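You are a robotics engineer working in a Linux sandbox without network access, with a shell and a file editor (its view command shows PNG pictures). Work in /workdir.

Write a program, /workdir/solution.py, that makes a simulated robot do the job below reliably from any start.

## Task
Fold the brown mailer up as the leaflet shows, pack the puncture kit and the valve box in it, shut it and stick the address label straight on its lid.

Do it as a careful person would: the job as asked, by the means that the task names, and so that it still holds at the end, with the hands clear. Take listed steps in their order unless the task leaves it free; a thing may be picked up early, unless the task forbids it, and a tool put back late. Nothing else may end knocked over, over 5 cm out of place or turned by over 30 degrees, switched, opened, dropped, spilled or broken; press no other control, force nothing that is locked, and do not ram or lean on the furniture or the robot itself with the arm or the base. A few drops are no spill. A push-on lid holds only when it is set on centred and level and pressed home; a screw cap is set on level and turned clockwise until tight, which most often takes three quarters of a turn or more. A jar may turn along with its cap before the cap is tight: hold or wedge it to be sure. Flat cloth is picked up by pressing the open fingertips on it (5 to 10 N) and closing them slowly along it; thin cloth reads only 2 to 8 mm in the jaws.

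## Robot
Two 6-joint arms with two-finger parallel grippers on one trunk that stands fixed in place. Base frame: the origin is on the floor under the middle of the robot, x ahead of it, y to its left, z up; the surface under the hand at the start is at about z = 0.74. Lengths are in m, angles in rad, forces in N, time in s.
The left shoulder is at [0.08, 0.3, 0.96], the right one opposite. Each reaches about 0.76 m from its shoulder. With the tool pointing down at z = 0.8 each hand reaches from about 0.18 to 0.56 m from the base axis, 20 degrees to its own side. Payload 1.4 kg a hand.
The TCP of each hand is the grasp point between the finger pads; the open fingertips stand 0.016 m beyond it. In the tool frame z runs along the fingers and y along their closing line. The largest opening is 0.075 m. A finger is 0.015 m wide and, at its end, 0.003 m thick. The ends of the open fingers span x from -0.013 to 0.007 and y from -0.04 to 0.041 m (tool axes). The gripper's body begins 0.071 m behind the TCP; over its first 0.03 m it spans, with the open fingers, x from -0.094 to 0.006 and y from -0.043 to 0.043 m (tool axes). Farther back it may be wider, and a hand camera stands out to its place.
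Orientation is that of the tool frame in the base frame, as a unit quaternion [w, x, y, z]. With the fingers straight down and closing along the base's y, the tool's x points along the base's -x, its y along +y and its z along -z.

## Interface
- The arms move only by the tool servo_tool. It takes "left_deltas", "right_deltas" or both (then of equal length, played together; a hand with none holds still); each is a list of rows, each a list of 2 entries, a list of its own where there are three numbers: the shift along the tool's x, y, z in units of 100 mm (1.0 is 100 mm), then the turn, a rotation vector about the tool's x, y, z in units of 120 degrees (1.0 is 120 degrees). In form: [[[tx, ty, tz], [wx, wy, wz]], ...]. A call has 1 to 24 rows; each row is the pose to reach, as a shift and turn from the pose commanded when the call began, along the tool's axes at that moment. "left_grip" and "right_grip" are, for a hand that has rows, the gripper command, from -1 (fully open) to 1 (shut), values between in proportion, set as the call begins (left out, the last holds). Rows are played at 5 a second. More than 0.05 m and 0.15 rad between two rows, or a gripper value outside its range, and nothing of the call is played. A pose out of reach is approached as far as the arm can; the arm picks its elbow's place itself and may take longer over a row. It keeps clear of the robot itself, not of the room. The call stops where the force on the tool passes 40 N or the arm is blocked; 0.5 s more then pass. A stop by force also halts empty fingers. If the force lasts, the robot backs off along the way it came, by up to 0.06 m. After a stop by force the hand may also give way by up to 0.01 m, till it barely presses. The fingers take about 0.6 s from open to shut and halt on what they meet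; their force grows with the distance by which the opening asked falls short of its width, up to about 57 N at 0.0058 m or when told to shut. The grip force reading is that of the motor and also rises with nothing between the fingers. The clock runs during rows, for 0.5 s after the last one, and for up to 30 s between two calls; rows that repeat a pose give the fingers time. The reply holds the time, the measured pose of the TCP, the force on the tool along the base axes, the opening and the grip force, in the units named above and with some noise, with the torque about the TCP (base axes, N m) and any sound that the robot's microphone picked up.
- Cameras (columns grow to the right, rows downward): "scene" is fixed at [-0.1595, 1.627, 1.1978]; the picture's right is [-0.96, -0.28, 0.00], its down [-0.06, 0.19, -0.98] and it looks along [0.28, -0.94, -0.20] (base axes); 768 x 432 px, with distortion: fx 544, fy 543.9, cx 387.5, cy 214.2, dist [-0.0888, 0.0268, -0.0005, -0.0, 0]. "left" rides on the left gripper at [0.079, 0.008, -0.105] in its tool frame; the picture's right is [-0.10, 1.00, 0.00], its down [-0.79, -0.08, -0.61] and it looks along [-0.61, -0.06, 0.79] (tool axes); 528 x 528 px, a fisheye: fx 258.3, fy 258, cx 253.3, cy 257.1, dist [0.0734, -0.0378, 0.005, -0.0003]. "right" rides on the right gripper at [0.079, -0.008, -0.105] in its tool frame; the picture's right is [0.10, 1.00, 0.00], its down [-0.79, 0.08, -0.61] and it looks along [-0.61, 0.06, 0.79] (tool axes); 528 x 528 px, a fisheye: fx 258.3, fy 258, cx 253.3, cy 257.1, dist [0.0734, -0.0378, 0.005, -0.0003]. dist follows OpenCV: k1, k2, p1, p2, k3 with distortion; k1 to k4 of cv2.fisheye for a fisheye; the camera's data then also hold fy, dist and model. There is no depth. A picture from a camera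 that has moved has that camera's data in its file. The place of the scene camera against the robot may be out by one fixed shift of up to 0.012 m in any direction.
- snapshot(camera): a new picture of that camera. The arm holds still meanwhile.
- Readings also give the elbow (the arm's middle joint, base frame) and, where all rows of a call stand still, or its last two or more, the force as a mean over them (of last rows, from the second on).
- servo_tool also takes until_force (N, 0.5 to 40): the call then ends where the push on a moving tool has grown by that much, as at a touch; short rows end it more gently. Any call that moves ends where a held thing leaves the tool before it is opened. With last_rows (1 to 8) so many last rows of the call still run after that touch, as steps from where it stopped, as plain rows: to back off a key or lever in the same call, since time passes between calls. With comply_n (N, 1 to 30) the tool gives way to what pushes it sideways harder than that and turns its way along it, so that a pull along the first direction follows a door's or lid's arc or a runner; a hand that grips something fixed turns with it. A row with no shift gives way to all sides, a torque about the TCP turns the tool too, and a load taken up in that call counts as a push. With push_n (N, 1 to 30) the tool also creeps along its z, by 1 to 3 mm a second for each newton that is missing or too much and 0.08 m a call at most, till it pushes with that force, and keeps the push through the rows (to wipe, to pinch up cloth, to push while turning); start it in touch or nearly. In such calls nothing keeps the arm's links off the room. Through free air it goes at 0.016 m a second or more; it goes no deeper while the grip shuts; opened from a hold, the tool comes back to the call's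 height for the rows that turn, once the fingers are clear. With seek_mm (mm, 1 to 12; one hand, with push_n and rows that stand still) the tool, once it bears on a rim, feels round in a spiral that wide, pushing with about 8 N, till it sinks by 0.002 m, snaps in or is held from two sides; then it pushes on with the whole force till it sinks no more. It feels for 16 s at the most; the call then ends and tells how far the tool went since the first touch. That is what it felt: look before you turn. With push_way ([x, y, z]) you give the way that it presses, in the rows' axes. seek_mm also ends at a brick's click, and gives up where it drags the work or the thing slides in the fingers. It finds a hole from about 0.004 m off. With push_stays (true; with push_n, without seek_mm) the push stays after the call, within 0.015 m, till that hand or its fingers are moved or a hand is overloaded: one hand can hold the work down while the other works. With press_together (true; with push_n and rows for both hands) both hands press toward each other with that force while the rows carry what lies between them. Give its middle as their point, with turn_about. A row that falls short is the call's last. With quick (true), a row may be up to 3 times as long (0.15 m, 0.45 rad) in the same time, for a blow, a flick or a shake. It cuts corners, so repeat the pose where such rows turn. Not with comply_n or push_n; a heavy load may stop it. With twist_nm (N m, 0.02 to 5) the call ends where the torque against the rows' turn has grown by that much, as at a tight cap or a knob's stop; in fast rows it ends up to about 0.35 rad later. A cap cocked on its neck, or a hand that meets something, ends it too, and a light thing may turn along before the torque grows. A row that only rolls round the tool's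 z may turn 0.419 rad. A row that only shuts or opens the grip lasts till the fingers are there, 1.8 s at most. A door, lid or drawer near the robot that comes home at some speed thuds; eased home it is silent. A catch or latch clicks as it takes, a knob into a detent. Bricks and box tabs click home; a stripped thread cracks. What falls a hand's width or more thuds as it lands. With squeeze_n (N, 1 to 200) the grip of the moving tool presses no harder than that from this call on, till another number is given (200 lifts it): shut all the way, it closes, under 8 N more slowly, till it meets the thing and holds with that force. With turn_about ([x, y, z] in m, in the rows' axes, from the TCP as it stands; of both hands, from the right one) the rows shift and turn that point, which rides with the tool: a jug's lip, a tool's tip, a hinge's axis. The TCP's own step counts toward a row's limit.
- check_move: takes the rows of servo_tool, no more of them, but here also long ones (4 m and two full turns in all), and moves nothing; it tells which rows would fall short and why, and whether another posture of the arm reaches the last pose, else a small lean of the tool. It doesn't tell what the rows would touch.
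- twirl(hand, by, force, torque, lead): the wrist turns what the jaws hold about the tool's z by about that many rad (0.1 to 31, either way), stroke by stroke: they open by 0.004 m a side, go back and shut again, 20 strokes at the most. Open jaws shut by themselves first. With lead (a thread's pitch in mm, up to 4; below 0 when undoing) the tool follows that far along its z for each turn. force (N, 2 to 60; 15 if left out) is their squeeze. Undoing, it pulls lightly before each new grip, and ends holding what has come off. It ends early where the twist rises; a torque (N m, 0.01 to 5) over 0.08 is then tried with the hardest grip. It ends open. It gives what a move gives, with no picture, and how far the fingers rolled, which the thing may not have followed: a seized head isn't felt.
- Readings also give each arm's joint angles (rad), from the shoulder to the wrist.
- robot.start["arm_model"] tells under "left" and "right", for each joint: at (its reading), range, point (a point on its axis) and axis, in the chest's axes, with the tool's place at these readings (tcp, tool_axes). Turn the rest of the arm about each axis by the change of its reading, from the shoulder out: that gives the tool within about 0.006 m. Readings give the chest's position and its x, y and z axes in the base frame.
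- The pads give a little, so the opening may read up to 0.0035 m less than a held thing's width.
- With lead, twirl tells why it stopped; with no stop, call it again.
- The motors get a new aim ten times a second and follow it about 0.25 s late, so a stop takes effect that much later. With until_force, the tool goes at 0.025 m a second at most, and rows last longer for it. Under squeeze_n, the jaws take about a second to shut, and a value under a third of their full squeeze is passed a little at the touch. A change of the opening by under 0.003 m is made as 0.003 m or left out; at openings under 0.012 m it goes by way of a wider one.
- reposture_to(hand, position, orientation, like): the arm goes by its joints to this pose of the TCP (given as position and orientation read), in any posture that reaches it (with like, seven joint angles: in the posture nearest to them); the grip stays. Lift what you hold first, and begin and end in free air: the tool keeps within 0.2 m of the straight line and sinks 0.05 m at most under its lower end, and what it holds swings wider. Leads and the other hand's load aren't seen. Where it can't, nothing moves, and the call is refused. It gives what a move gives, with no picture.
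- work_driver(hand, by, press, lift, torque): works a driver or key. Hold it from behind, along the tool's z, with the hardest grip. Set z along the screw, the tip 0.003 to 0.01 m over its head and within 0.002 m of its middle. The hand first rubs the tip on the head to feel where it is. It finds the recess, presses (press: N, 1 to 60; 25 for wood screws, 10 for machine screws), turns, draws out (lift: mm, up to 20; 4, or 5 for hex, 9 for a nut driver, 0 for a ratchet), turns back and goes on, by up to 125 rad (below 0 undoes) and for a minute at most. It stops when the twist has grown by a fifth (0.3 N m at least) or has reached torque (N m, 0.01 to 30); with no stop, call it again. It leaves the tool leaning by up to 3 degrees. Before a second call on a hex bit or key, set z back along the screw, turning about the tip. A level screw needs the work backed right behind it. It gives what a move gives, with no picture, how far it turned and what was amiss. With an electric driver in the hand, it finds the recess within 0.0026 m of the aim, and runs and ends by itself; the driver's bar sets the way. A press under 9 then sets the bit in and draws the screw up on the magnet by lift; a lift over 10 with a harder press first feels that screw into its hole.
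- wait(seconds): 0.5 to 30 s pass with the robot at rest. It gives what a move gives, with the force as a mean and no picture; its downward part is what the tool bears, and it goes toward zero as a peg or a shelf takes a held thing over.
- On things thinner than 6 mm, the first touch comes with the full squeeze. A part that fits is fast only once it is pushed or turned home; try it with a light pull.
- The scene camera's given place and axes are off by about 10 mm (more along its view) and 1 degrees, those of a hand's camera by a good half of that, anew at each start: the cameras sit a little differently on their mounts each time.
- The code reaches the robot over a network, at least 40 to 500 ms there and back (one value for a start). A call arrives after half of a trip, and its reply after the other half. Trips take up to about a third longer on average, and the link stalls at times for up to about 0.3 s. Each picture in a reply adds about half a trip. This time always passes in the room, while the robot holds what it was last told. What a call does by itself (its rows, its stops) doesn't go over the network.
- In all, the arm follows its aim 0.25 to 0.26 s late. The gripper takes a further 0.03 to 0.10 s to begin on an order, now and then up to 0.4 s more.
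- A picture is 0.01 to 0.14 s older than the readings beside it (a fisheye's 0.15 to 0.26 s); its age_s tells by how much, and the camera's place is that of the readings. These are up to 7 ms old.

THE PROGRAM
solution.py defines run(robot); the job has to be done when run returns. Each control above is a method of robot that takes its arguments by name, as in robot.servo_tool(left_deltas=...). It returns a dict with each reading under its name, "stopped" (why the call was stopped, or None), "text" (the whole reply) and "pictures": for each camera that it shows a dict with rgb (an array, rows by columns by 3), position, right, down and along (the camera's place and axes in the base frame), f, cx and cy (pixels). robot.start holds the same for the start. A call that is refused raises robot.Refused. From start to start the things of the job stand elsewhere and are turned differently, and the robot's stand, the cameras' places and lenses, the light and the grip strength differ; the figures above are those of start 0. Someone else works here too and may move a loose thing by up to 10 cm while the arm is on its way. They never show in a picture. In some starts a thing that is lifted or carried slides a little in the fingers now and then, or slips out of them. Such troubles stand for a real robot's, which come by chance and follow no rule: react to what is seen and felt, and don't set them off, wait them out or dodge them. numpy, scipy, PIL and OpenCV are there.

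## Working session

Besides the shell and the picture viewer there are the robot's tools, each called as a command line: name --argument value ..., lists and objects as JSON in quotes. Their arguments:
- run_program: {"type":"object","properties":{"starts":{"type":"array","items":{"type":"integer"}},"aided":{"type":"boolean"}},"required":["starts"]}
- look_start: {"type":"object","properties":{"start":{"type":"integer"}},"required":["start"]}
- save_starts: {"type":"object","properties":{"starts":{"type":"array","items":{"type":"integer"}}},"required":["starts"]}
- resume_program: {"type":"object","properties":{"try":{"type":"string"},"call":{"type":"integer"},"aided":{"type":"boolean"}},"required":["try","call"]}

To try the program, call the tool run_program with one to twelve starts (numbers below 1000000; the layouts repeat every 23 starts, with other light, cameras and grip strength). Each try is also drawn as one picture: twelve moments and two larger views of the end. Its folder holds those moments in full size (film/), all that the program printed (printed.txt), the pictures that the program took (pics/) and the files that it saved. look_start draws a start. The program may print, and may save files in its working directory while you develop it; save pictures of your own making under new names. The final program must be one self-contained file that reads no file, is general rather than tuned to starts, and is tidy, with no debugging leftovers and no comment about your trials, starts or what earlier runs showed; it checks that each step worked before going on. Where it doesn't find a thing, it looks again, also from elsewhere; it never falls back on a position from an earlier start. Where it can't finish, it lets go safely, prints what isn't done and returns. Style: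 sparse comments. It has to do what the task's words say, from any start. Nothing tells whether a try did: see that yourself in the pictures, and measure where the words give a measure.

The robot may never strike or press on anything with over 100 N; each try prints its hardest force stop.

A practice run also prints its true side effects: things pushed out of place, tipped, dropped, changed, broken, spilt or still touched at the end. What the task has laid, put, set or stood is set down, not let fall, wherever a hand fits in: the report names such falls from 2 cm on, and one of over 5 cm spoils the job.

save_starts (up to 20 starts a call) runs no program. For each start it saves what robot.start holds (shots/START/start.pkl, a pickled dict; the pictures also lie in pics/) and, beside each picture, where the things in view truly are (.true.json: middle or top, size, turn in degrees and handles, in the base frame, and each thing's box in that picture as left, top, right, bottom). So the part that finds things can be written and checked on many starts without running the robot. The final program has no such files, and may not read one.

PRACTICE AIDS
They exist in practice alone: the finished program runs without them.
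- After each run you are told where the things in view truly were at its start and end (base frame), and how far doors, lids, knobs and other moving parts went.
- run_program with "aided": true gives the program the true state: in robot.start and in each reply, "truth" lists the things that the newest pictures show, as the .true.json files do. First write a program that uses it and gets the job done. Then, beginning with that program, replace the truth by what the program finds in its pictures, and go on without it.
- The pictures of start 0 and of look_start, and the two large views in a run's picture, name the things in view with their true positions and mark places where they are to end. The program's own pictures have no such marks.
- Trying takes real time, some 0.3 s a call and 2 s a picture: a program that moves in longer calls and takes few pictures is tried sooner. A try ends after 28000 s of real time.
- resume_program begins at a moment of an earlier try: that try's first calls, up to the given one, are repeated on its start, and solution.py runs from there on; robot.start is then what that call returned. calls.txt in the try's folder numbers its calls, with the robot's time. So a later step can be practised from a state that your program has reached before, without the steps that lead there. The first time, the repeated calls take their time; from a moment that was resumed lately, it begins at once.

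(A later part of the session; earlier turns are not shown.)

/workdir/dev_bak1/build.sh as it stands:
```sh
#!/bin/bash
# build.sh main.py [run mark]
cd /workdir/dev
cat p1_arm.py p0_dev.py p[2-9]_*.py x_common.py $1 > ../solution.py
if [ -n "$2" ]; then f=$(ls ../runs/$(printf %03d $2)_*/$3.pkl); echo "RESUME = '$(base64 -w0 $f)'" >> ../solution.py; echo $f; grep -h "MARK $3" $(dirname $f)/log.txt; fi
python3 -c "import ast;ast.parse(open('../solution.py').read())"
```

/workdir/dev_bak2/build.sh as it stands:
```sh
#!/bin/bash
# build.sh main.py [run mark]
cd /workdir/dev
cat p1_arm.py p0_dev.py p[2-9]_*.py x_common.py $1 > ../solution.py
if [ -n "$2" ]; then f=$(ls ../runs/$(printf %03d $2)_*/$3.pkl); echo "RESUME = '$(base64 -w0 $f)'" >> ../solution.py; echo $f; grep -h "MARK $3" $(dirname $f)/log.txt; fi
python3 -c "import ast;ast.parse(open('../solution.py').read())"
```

```bash
cd /workdir/dev; cat p7_job.py; sed -n 36,100p p3_room.py
```

```text
# ---------------------------------------------------------------- the job

# Hand poses (x, y, z, heading, pitch) from which the table is seen, as for the left hand.
TOURS = (((0.27, 0.34, 0.97, 0, 0), (0.33, 0.33, 1.03, 0, 15), (0.42, 0.2, 1.04, -20, 35), (0.36, 0.05, 1.0, -35, 20)),
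         ((0.28, 0.46, 0.94, 30, 0), (0.43, 0.42, 0.96, 10, 15), (0.45, 0.12, 0.96, -30, 25), (0.3, 0.14, 0.95, -40, 0)))


class Hands:
    """Moves and looks in the mailer's frame."""

    def __init__(self, robot):
        self.body = Body(robot)
        self.eyes = Eyes(self.body)
        self.room = Room(self.body, self.eyes)

    @property
    def state(self):
        return self.eyes.x[:STATE].copy()

    def look(self, arm, reaches=(12, 8, 5, 3, 3)):
        """Refine the belief by a picture, which is to show the mailer where it is believed."""
        view, before = self.room.set_off(self.eyes.view(arm)), self.state
        share = self.eyes.fit([view], reaches)
        report(self, share, [view])  # DEV
        if share < MATCH:
            belief = self.eyes.x.copy(), self.eyes.P.copy()
            self.eyes.search([view], before)
            share = self.eyes.fit([view], reaches[-3:])
            report(self, share, [view])  # DEV
            if share < MATCH + 0.15 or view.expected.sum() < 40:
                self.eyes.adopt(*belief)
            elif travel(before[:3], self.state[:3]) > 0.02:
                raise Moved("mailer")
        return view

    def follow(self, arm, keys, speed, grip=None, **options):
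        path = [(*placed(key, self.state), key.push @ rz(-self.state[2])) for key in keys]
        self.body.play({arm: path}, speed, {arm: 1 - 2 * keys[0].gap / WIDE if grip is None else grip}, **options)

    def bear(self, arm, keys, speed=0.05, most=20):
        """Follow the keys against a resistance, pushing harder or softer than they say as it turns out to need."""
        extra = 0
        for key in keys:
            force = np.clip(norm(key.push[0]) + extra, 0.01, most)
            self.follow(arm, [key._replace(push=key.push * force / norm(key.push[0]))], speed)
            extra = force + np.clip(0.8 * arm.shortfall(unit(arm.push[0])), -3, 3) - norm(key.push[0])
            log("    bear %.1f" % force)  # DEV

    def squeeze(self, arm, force, gap=0):
        """Shut the jaws; on something thin they may halt short of the force, and are then told more."""
        for limit in (force, 1.5 * force, 200):
            self.body.play({arm: [(*arm.aim, arm.push)]}, grips={arm: 1 - 2 * gap * MM / WIDE}, rest=8, squeeze_n=limit)
            if gap or arm.squeeze > 0.6 * force or limit > force and arm.gap > 6 * MM:
                break

    def unclasp(self, arm, gap):
        arm.cargo = None
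        self.body.play({arm: [(*arm.aim, arm.push)]}, grips={arm: 1 - 2 * gap * MM / WIDE}, rest=3, squeeze_n=200)

    def dwell(self, seconds):
        self.body.take(self.body.robot.wait(seconds=seconds))

    def approach(self, arm, key):
        """Bring the hand to a key in free air, and set it right by a look from there."""
        self.room.go(arm, *placed(key, self.state), key.gap)
        self.body.settle(arm)
        view = self.look(arm)
        self.follow(arm, [key], 0.03)
        self.body.settle(arm)
        return view

    def bring(self, arm, key, speed):
        """Take what the hand carries to a key over the mailer, even if that is moved meanwhile."""
        for _ in range(3):
            self.room.go(arm, *placed(key, self.state), speed=speed)
            self.body.settle(arm)
            with suppress(Moved):
                return self.look(arm)
        raise Moved("mailer")

    def park(self, arm):
        if norm(arm.aim[0] - self.room.home(arm)[0]) > 0.02:
            self.room.go(arm, *self.room.home(arm))
        if arm.adrift:
            self.body.resync(arm)

    def leave(self, arm, by=20 * MM * UP):
        """Take the push off and draw the hand back, as far as there is room."""
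        tip, R = arm.aim
        tips = tip + np.linspace(1, 0, 6)[:, None] * by
        q = inverse(arm.side, tips, R)
        room = np.minimum(leeway(q), (SHELF.distance(balls(arm.side, q, arm.gap)) - SHELF_MARGIN - RADII).min(-1))
        self.body.play({arm: [(tip, R), (tips[np.argmax(room >= min(room[-1], 0))], R)]}, 0.05)
        self.eyes.moved(2 * MM, 1)

    def tour(self, looks):
        views = []
        for arm in self.body.arms:
            self.park(self.room.other(arm))
            for x, y, z, heading, pitch in looks:
                pose = vec(x, y * arm.side, z), tool(heading * arm.side, pitch)
                if self.room.clearance(arm, inverse(arm.side, *pose), WIDE) > 0.03:
                    self.room.go(arm, *pose, WIDE, 0.2)
                    views.append(self.eyes.view(arm))
        return views

    def seek(self, name, find, views=()):
        """Find a thing in the views, or else in new ones."""
        found = find(views) if views else None
        for looks in TOURS[bool(views):]:
            if found is None:
                found = find(self.tour(looks))
        if found is None:
            raise GiveUp(f"the {name} is nowhere to be seen")
        return found

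    def lookout(self, arm, known):
        """The hand's pose from which a picture would add most to what is known, and what would then be known."""
        shape, view = self.eyes.shape, copy(self.eyes.lens[arm])
        middles = np.array([contour.mean(0) for contour in shape.contours])
        doubt = np.diag(self.eyes.P)[2:STATE - 1] + 1e-4
        target = (middles.mean(0) + doubt @ middles / doubt.sum()) / 2
        R = np.vstack([TILTS] * 3)
        tips = target - np.repeat((0.24, 0.3, 0.36), len(TILTS))[:, None] * R[..., 2] - R @ arm.mount[0]
        q = inverse(arm.side, tips, R)
        some = np.flatnonzero(leeway(q) > 0.1)
        options = [(-np.inf, self.room.home(arm), known)]
        for k in self.room.chance.permutation(some[self.room.clearance(arm, q[some], arm.gap) > 0.05])[:60]:
            view.p, view.R = tips[k] + R[k] @ arm.mount[0], R[k] @ arm.mount[1]
            then = known + self.eyes.telling(self.room.set_off(view, hide=False))
            worth = np.linalg.slogdet(np.eye(STATE) + self.eyes.P[:STATE, :STATE] @ then)[1]
            options.append((worth - 0.4 * np.abs(q[k] - arm.q).max(), (tips[k], R[k]), then))
        return max(options, key=lambda option: option[0])[1:]

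    def inspect(self, before):
        """Look the mailer over with both hands' cameras, from more places if need be; before is its state at the last time."""
        views, known = [], 0
        for attempt in range(3):
            for arm in sorted(self.body.arms, key=lambda arm: -norm(arm.aim[0] - self.room.home(arm)[0])):
                self.park(self.room.other(arm))
                pose, known = self.lookout(arm, known)
                self.room.go(arm, *pose, speed=0.18)
                views.append(self.room.set_off(self.eyes.view(arm)))
            share = self.eyes.recognise(views, before, wide=attempt > 0)
            sync(self, before, share)  # DEV
            if share > 0.7 - 0.07 * attempt:
                self.eyes.former = None
                return views
        raise GiveUp("the mailer doesn't look as it should")


class Job(Hands):
    def __init__(self, robot):
        super().__init__(robot)
        self.label, self.stuck, self.packed, self.not_set_down = None, None, {}, set()
        self.tries, self.done, self.angles, self.places = Counter(), set(), {}, {}
        self.goal, self.shifts, self.snags = (None, None), 0, 0

    def find_mailer(self, views):
        for pose in blank_poses(views):
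            self.eyes.moved(0.02, 5, pose)
            share = self.eyes.fit(views, (30, 22, 16, 10, 6, 4, 3))
            report(self, share)  # DEV
            if share > MATCH:
                return pose

    def survey(self):
        views = self.tour(TOURS[0])
        self.seek("mailer", self.find_mailer, views)
        self.room.table, leaflet = find_table(views, self.eyes.shape)
        if leaflet:
            self.room.blocks["leaflet"] = leaflet
        self.locate("label", views)
        for name in BOXES:
            self.locate(name, views)

    def spot_label(self, views):
        """The label on its feeder; once it has been taken up, it may be on the lid instead."""
        if self.tries["label label"]:
            self.stuck = label_on_lid(views, self.state)
        return find_label(views, self.room.table) if self.stuck is None else self.label

    def locate(self, name, views=()):
        if name == "label":
            self.label = label = self.seek(name, self.spot_label, views)
            self.room.blocks["feeder"] = Block(*label.centre[:2] + 0.016 * rz(label.yaw)[:2, 1], label.yaw, (0.125, 0.148, 0.08))
        else:
            self.room.blocks[name] = self.seek(name, partial(find_box, name=name, table=self.room.table), views)

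    def calibrate(self):
        """Look at the flat blank from close by, with the hands turned this way and that."""
        for arm in self.body.arms[::-1]:
            self.park(self.room.other(arm))
            side, middle = vec(1, arm.side, 1), self.eyes.shape.at("base", 0, 40)
            for offset, turn in (((0.05, 0.08, 0.1), (-70, 15, 0)), ((0, 0.05, 0.09), (20, 20, -20)), ((0, 0.02, 0.05), (-40, 20, 0))):
                R = tool(*turn * vec(arm.side, 1, arm.side))
                tips = np.linspace(middle + side * offset, side * (0.4, 0.2, TABLE + offset[2]), 20)
                q = inverse(arm.side, tips, np.array([R] * 20))
                fine = (leeway(q) > 0.1) & (self.room.clearance(arm, q, 0.0) > 0.02)
                if fine.any():
                    self.room.go(arm, tips[fine.argmax()], R, 0.0)
                    self.look(arm, (20, 14, 8, 5, 3, 3))

    def put_aside(self, name, floor, way):
        """Set a box down where it is farthest out of the way, and easy to take up later."""
        block, others = self.room.blocks[name], self.room.without(name).blocks.values()
        spots = []
        for x, y in product(np.arange(0.28, 0.58, 0.025), np.arange(0.3, 0.54, 0.025)):
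            spot = Block(x, y, np.arctan2(y - 0.3, x), 2 * block.half)
            outline = spot.outline()
            ease = min(floor.distance(way, outline).min() - 0.02, self.room.on_table(outline).min() - 0.01,
                       *[other.distance(outline).min() - 0.02 for other in others])
            cost = 0.03 * max(0.48 - y, 0) + 0.06 * max(abs(x - 0.42) - 0.06, 0) + 0.5 * max(0.015 - ease, 0)
            if ease > 0:
                spots.append(Move.spot(self.state, *spot.pose, cost))
        spots.sort(key=lambda spot: spot[2])
        for grips in (Move.PLAIN, Move.AWKWARD) if spots else ():
            plan = Move(self.state, name, block, spots[:16], Move.LIFT, grips).best(self.room, self.state)
            log("PLAN aside", name, len(spots), "%.1f" % (plan.score * 1e3), plan.way and plan.way[1:])  # DEV
            if plan.score > (6 if grips is Move.PLAIN else -3) * MM:
                plan.step.perform(self, *plan[2:])
                return True
        return False

    def shift(self, way):
        """Take the mailer as far along the way as one grip allows."""
        kind = Carry if self.eyes.angle("front") > 60 > self.eyes.angle("lid") else Slide
        options = []
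        for share in (1, 0.7, 0.5, 0.35, 0.2):
            options.append(kind(self.room, self.state, way[:max(int(share * len(way)), 2)]))
            if options[-1].score > 0.014:
                break
        best = max(options, key=lambda option: option.score + 0.01 * travel(way[0], option.poses[-1]))
        log("PLAN", kind.__name__, "%.1f" % (best.score * 1e3), way[0] * (1e3, 1e3, deg(1)), best.poses[-1] * (1e3, 1e3, deg(1)), len(best.poses), len(way))  # DEV
        if best.score > 0:
            best.do(self)
        return best.score > 0

    def make_room(self, steps):
        """Shift the mailer, or a box that is in its way, if that gives the steps room that they lack."""
        step, (title, goal) = steps[0], self.goal
        self.shifts += 1
        if self.shifts > 8 or lack_of_room(steps, self.room, self.state, 5 * MM) <= (4 if title == step.title else 2) * MM:
            return False
        floor = Floor(self.room.without(*BOXES), self.state)
        if title != step.title or travel(floor.start, goal) < 0.008:
            goal = floor.place_for(steps)
        self.goal = step.title, goal
        way = floor.way_to(goal) if travel(floor.start, goal) > 0.008 else floor.start[None]
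        gaps = {name: floor.distance(way, self.room.blocks[name].outline()).min() for name in BOXES if name not in self.packed}
        lack, without_boxes = (lack_of_room(steps, room, way[-1]) for room in (self.room, floor.room))
        reach = 0.07 if lack > max(without_boxes, 0) + 3 * MM else 0.02 if len(way) > 1 else 0
        in_the_way = [name for name in sorted(gaps, key=gaps.get) if gaps[name] < reach]
        if not in_the_way and isinstance(step, Pack) and lack > 4 * MM:
            in_the_way, self.goal = list(gaps), (None, None)
        if in_the_way:
            return any(self.put_aside(name, floor, way) for name in in_the_way)
        return len(way) > 1 and self.shift(way)

    def perform(self, step):
        plan, self.goal, self.shifts = step.best(self.room, self.state), (None, None), 0
        title, step = step.title, plan.step
        self.tries[title] += 1
        self.places[title] = self.state[:3]
        log("PLAN", type(step).__name__, step.name, "%.1f" % (plan.score * 1e3), plan.arm and plan.arm.name, describe(plan))  # DEV
        if self.tries[title] > 6:
            raise GiveUp(f"the step '{title}' doesn't come off")
        if plan.score < -5 * MM:
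            raise Snag(f"no room for the step '{title}'")
        clicks = self.body.clicks
        try:
            step.perform(self, *plan[2:])
        except Snag:
            for name in step.after:
                self.eyes.loosen(name, 30)
            raise
        finally:
            if self.body.clicks > clicks and isinstance(step, (Roll, Seat)):
                self.eyes.fix("front", "back", *[name + step.name[-2:] for name in ("outer", "top", "inner", "front_ear", "back_ear")])
        self.done.add(title)
        self.angles[title] = step.angle

    def overbend(self, title, angle, rest, most):
        """How far to bend a crease so that it springs back to rest: further, if the last time left it a little short."""
        short = rest - self.eyes.angle(title.split()[1])
        return min(self.angles.get(title, angle) + (title in self.done and 0 < short < 25) * min(short / 0.6, 12), most)

    def rolled(self, end):
        outer, top, inner = (self.eyes.angle(name + end) for name in ("outer", "top", "inner"))
        return outer > 78 and outer + top + inner > 250

    def fold_walls(self):
        state, angle, bend = self.state, self.eyes.angle, self.overbend
        if angle("back") < 24 or angle("front") < 7:
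            prised = bent(state, front=max(10, angle("front")))
            tilted = bent(prised, back=max(35, angle("back")))
            return ([Prise(state, bend("prise front", 28, 11, 45))] * int(angle("front") < 7)
                    + [Tilt(prised, bend("tilt back", 82, 34, 90))] * int(angle("back") < 24)
                    + [Front(tilted, 140), Back(bent(tilted, front=82), 155)])
        if angle("front") < 60 and max(angle("front_ear_l"), angle("front_ear_r")) < 30:
            return [Front(state, bend("front front", 140, 80, 155))]
        if angle("back") < 88 - 3 * self.tries["back back"] and max(angle("back_ear_l"), angle("back_ear_r")) < 30:
            return [Back(state, bend("back back", 155, 90, 164))]
        for name in ("front_ear_l", "front_ear_r", "back_ear_l", "back_ear_r"):
            if angle(name) < 75:
                return [Ear(state, name, bend("ear " + name, 150, 88, 160))]

    def roll_sides(self):
        state, lid, back = self.state, self.eyes.angle("lid"), self.eyes.angle("back")
        for end, other in (("_r", "_l"), ("_l", "_r")):
            if not self.rolled(end):
                # The side has to pass in front of the lid's wing, and over the back wall's ear.
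                if self.eyes.angle("wing" + end) > 12 + 4 * self.tries["unbend wing" + end]:
                    return [Unbend(state, "wing" + end)]
                if lid > 3 + 2 * (self.tries["pinch tuck"] - self.tries["roll inner" + end]):
                    return [Pinch([state], "tuck", [(x, 256) for x in (-20, 0, 20)], wall="lid", angle=-12)]
                allowed = 2 * self.tries["pinch back_ear_r"]
                if not 84 - allowed < back < 93.5 - lid + allowed and not self.rolled(other):
                    return [Either(*[Pinch([state], "back_ear" + e, [(s * 110, 82), (s * 118, 82)], wall="back", angle=92 - max(lid, 0) if back < 88 else 85)
                                     for s, e in ((1, "_r"), (-1, "_l"))])]
                return [Roll(state, end)]
            if "seat top" + end not in self.done:
                return [Seat(state, end)]
            if "top" + end not in self.eyes.fixed and self.tries["roll inner" + end] < 4:
                return [Roll(state, end)]

    def pack_boxes(self):
        for name in [name for name in BOXES if name not in self.packed]:
            block = self.room.blocks[name]
            x, y, _ = rz(-self.state[2]) @ (block.centre - self.eyes.shape.t[0]) / MM
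            free = np.clip(next((taken - np.sign(taken) * 58 for taken in self.packed.values()), 29), -36, 36)
            if abs(x) > 55 or abs(y) > 40:
                return [Pack(self.state, name, block, free)]
            if name in self.not_set_down and self.tries["repack " + name] < 3:
                step = Repack(self.state, name, block, free)
                if step.best(self.room, self.state).score > 0:
                    return [step]
            self.packed[name] = x
            del self.room.blocks[name]

    def shut_lid(self):
        state, angle = self.state, self.eyes.angle
        if angle("lid") < 30:
            for name in ("wing_r", "wing_l"):
                if angle(name) < 91 - 2 * self.tries["wing " + name]:
                    return [Wing(state, name, self.overbend("wing " + name, 158, 95, 164))]
            if angle("tuck") < 35:
                return [Crease(state, 92)]
        if angle("lid") < 72:
            return [Shut(state), Label(bent(state, lid=90, tuck=90), self.label)]
        if "dab lid" not in self.done or angle("lid") < 84 - 3 * self.tries["dab lid"]:
            return [Dab(state, "lid", [(0, -45)], 10, 70)]

    def stick_label(self):
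        if self.stuck is None:
            return [Label(self.state, self.label)]
        if "dab label" not in self.done:
            x, y, yaw = self.stuck
            return [Dab(self.state, "label", [np.clip((x, y) + along * polar(deg(yaw) + 90), -50, 50) for along in (48, 29, 10, -10, -29, -48)], 8, 44)]

    def next_steps(self):
        """The leaflet's next step by how the mailer lies now, followed by others that are to have room in the same place."""
        if self.eyes.angle("rock") > 8:
            return [Flatten(self.state)]
        sides_up = self.rolled("_r") or self.rolled("_l")
        return (not sides_up and self.fold_walls()) or self.roll_sides() or self.pack_boxes() or self.shut_lid() or self.stick_label()

    def take_stock(self, before):
        """See how the mailer and the boxes lie."""
        for name in NAMES[1:]:
            hidden = name in ("tuck", "wing_r", "wing_l") and self.eyes.angle("lid") > 80
            self.eyes.loosen(name, 0.5 if hidden else 6 if self.eyes.angle(name) > 5 else 2)
        views = self.inspect(before)
        for name in BOXES:
            if name not in self.packed:
                seen = find_box(views, name, self.room.table)
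                if name not in self.room.blocks or seen and norm(seen.centre - self.room.blocks[name].centre) > 0.008:
                    self.locate(name, views)
        if self.tries["label label"] and self.stuck is None:
            self.stuck = label_on_lid(views, self.state)

    def let_go(self):
        """Put back what the hands carry, open them where they are, and draw them back."""
        for arm in sorted(self.body.arms, key=lambda arm: arm not in self.body.busy):
            if arm.cargo is not None:
                self.dwell(1.5)
            if arm.cargo is not None and arm.gap > 0.035:
                tip, R = arm.taken
                self.room.go(arm, tip + 0.02 * UP, R)
                self.body.play({arm: [(tip, R, wrench(-2 * UP))]}, 0.03)
                self.unclasp(arm, 75)
            if norm(arm.aim[0] - self.room.home(arm)[0]) > 0.02:
                gap, holding = arm.gap / MM, MM < arm.gap < 0.02 or arm.cargo is not None
                self.unclasp(arm, gap + 20 * holding)
                if holding or self.room.clearance(arm, inverse(arm.side, *arm.aim), arm.gap) < 0.01:
                    self.leave(arm, -(0.065 if gap > 1 else 0.035) * arm.aim[1][:, 2])
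            self.park(arm)

    def recover(self, snag):
        print("trying again:", type(snag).__name__.lower(), snag)
        log("SNAG", type(snag).__name__, snag)  # DEV
        self.snags += not isinstance(snag, Moved)
        self.let_go()
        if isinstance(snag, Missing):
            self.room.blocks.pop(str(snag), None)
            self.locate(str(snag))

    def persist(self, action, snag=None):
        for _ in range(5):
            try:
                if snag:
                    self.recover(snag)
                return action()
            except Snag as another:
                snag = another
        raise GiveUp(f"the arms can't get on ({snag})")

    def advance(self):
        """Take one step on; False when none is left."""
        before, steps, snag = self.state, self.next_steps(), None
        if not steps:
            return False
        tries = self.tries[steps[0].title]
        self.room.whim = min(0.15 * (self.snags + tries), 0.9)
        self.room.shunned = self.places[steps[0].title] if tries in (3, 5) else None
        steps[0].need += 2 * MM * min(self.snags, 4)
        try:
            if not self.make_room(steps):
                self.perform(steps[0])
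            self.snags = 0
        except Snag as trouble:
            snag = trouble
        self.persist(partial(self.take_stock, before), snag)
        return True

    def undone(self):
        parts = {"the mailer isn't folded": self.rolled("_r") and self.rolled("_l"),
                 **{f"the {name} isn't packed": name in self.packed for name in BOXES},
                 "the lid isn't shut": "dab lid" in self.done and self.eyes.angle("lid") >= 72,
                 "the label isn't stuck on straight": "dab label" in self.done and abs(self.stuck[2]) < rad(5)}
        return [part for part, done in parts.items() if not done]


class Block:
    """An upright box."""

    def __init__(self, x, y, yaw, size, floor=TABLE):
        self.centre, self.yaw, self.half = vec(x, y, floor + size[2] / 2), yaw, vec(*size) / 2

    def distance(self, points):
        return norm(np.maximum(np.abs((points - self.centre) @ rz(self.yaw)) - self.half, 0))

    @property
    def pose(self):
        return np.r_[self.centre[:2], self.yaw]

    def silhouette(self, eye):
        """Points on the outline as seen from eye, in the block's axes, and the way that each edge runs."""
        facing = (eye - self.centre) @ rz(self.yaw) * vec([1], [-1]) > self.half
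        points, ways = [], []
        for k, a, b in product(range(3), (0, 1), (0, 1)):
            i, j = (k + 1) % 3, (k + 2) % 3
            if facing[a, i] != facing[b, j]:
                for t in np.linspace(-0.85, 0.85, int(self.half[k] / (2 * MM))):
                    points.append(np.roll((t, 1 - 2 * a, 1 - 2 * b), k) * self.half)
                    ways.append(np.eye(3)[k])
        return np.array(points), np.array(ways)

    def trace(self, view, image, least, reaches=(26, 16, 10, 6, 4, 3), height_sd=1.5 * MM, from_y=-1):
        """Move the block so that its outline, from from_y on, lies where the image falls off. Gives the share of it that matches."""
        start = np.r_[self.centre, self.yaw]
        x, info = start.copy(), np.diag(vec(0.03, 0.03, height_sd, 0.5) ** -2)
        for reach in reaches:
            local, ways = self.silhouette(view.p)

            def pixels(x, ahead=0):
                return view.project(x[:3] + (local + ahead * ways) @ rz(-x[3]))

            normal = unit((pixels(x, MM) - pixels(x)) @ rz(1.571)[:2, :2])
            normal *= np.sign(((pixels(x) - view.project(x[:3])) * normal).sum(1))[:, None]
            steps = np.arange(-reach - 2, reach + 2.1, 0.5)
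            line = view.sample(image, pixels(x)[:, None] + normal[:, None] * steps[None, :, None])
            score = (line[:, 1:-5] - line[:, 5:-1]) / 2 + (line[:, :-6] - line[:, 6:]) / 2
            offset, height = peak(score * np.exp(-0.5 * (steps[3:-3] / (1.5 * reach)) ** 2), steps[3:-3])
            target = pixels(x) + normal * offset[:, None]
            seen = view.inside(pixels(x)) & (local[:, 1] > from_y)
            for _ in range(3):
                error = ((pixels(x) - target) * normal).sum(1)
                J = np.transpose([((pixels(x + d) - target) * normal).sum(1) - error for d in np.eye(4) * 1e-5]) / 1e-5
                weight = seen * (height > least) / (1 + (4 * error / reach) ** 2) / (reach / 2) ** 2
                x -= np.linalg.solve(info + J.T @ (J * weight[:, None]), info @ (x - start) + J.T @ (weight * error))
            self.centre, self.yaw = x[:3].copy(), x[3]
        return np.sum(seen & (height > least) & (np.abs(error) < 1 + 1.2 * MM * norm(J[:, :3]))) / max(seen.sum(), 0.7 * len(seen))

    def outline(self, inset=0):
        corners = vec((1, 1, 0), (-1, 1, 0), (-1, -1, 0), (1, -1, 0)) * (self.half - inset)
        edges = [np.linspace(a, b, int(norm(b - a) / 0.015) + 2) for a, b in zip(corners, np.roll(corners, 1, 0))]
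        return self.centre + np.vstack(edges) @ rz(-self.yaw)

    def frame(self):
        return np.vstack([self.outline() + level * self.half * UP for level in (-1, 0, 1)])


SHELF = Block(0, 0, 0, (0.3, 0.84, 0.063), 0.83)
SHELF_MARGIN = 0.024
```

```bash
cd /workdir/dev; cp /workdir/tmp/final_089.py /workdir/tmp/keep.py; awk '/^class Label/,0' p5_steps.py; cat build.sh
```

```text
class Label(Step):
    """The label's free end is lifted on one finger and pinched; it is peeled off and laid down from its far end."""
    name, ACROSS, FAR, FREE = "label", 18, -58.5, 96

    def __init__(self, state, label):
        self.label, self.state = label, state
        self.hold = Press([state], [(self.ACROSS + x, y) for x in (-20, 0) for y in (5, 20)], 10, TOP)

    def at_feeder(self, way, u, z, gap=0):
        key, turn = way[0].key(u, z, way[1], gap), rz(self.label.yaw - self.state[2])
        origin = rz(-self.state[2]) @ (self.label.centre - vec(*self.state[:2], TABLE)) - 0.075 * UP
        return key._replace(tip=origin + turn @ key.tip, R=turn @ key.R)

    def at_lid(self, way, slope, lift=0, back=0, gap=0):
        """The hand with the label's far end on the lid and its chord at this slope."""
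        bend = rad(90 - way[2] - slope)
        u, z = vec(self.FAR + back, TOP + lift) + self.FREE * (1 - 0.09 * bend ** 2) * polar(slope)
        key = way[0].key(u, z, way[2], gap)
        return key._replace(tip=key.tip + vec(self.ACROSS * MM, 0, 0))

    def best(self, room, pose, least=-1):
        self.state = np.r_[pose[:3], self.state[3:]]
        ways = list(product(sides(-90, (0,), (-30, -20, -10, 0, 10, 20, 30)), (22, 30), (35, 45)))
        keys = stacked([stacked([self.at_feeder(way, 55, 63, 36), self.at_feeder(way, 0, 190), self.at_lid(way, 55), self.at_lid(way, 8)]) for way in ways])
        self.offer(ways, keys, [self.state] * 4, ENOUGH + 1e-4 * np.array([lean + laying - 75 - abs(side.pitch) for side, lean, laying in ways]))
        return super().best(room.without("feeder"), pose, least)

    def sight(self, job, arm):
        view = job.eyes.view(arm)
        # What lies behind the free end may be as bright as the label, so that edge is taken in last.
        share = self.label.trace(view, view.glow, 0.2, height_sd=4 * MM, from_y=MM - self.label.half[1])
        self.label.trace(view, view.glow, 0.06, (3, 3), 4 * MM)
        log("  label", share, self.label.centre * 1e3, deg(self.label.yaw))  # DEV
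        if share < 0.5:
            raise Missing("label")
        self.state = job.state

    def peel(self, job, arm, way):
        self.state = job.state
        job.room.go(arm, *placed(self.at_feeder(way, 68, 110, 36), self.state), 36 * MM)
        self.sight(job, arm)
        job.follow(arm, [self.at_feeder(way, 66, 85, 36)], 0.03)
        job.body.settle(arm)
        self.sight(job, arm)
        job.follow(arm, [self.at_feeder(way, 63, 66, 36), self.at_feeder(way, 55, 63, 36)], 0.02)
        job.body.settle(arm, within=MM)
        job.follow(arm, [self.at_feeder(way, 50, 70, 36), self.at_feeder(way, 44, 84, 36)], 0.02)
        job.squeeze(arm, 24)
        job.follow(arm, [self.at_feeder(way, u, z) for u, z in ((28, 105), (15, 135), (0, 165), (0, 190))], 0.04, 1)
        arm.cargo = vec(*product((-0.038, 0, 0.038), [0], (0.02, 0.06, 0.1))) @ ry(rad(way[0].pitch))
        peek(); job.eyes.view(arm); log(TRUTH["address label"])  # DEV

    def lay(self, job, arm, way):
        slope = 90 - way[2] + 8
        job.bring(arm, self.at_lid(way, slope, 40), 0.08)
        job.follow(arm, [self.at_lid(way, slope, 8)], 0.03, 1)
        job.body.settle(arm, within=MM)
        job.follow(arm, [self.at_lid(way, angle) for angle in (slope, 45, 35, 25, 15, 8)], 0.03, 1)
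        peek(); job.eyes.view(arm); log(TRUTH["address label"])  # DEV

    def perform(self, job, arm, way, seat):
        holder = job.room.other(arm)
        job.park(holder)
        self.peel(job, arm, way)
        self.lay(job, arm, way)
        self.hold.take(job, holder, seat)
        job.unclasp(arm, 16)
        job.follow(arm, [self.at_lid(way, 8, 0, back, 16) for back in (0, 50)], 0.02)
        job.park(arm)
        self.hold.release(job, holder, seat)
#!/bin/bash
# build.sh main.py [run start mark]
cd /workdir/dev
cat p1_arm.py p0_dev.py p[2-9]_*.py x_common.py $1 > ../solution.py
if [ -n "$2" ]; then f=$(ls ../runs/$(printf %03d $2)_start$3/$4.pkl); echo "RESUME = '$(base64 -w0 $f)'" >> ../solution.py; echo $f; grep -h "MARK $4 " $(dirname $f)/log.txt; fi
echo "STOP = ${STOP:-99}" >> ../solution.py
python3 -c "import ast;ast.parse(open('../solution.py').read())"
```

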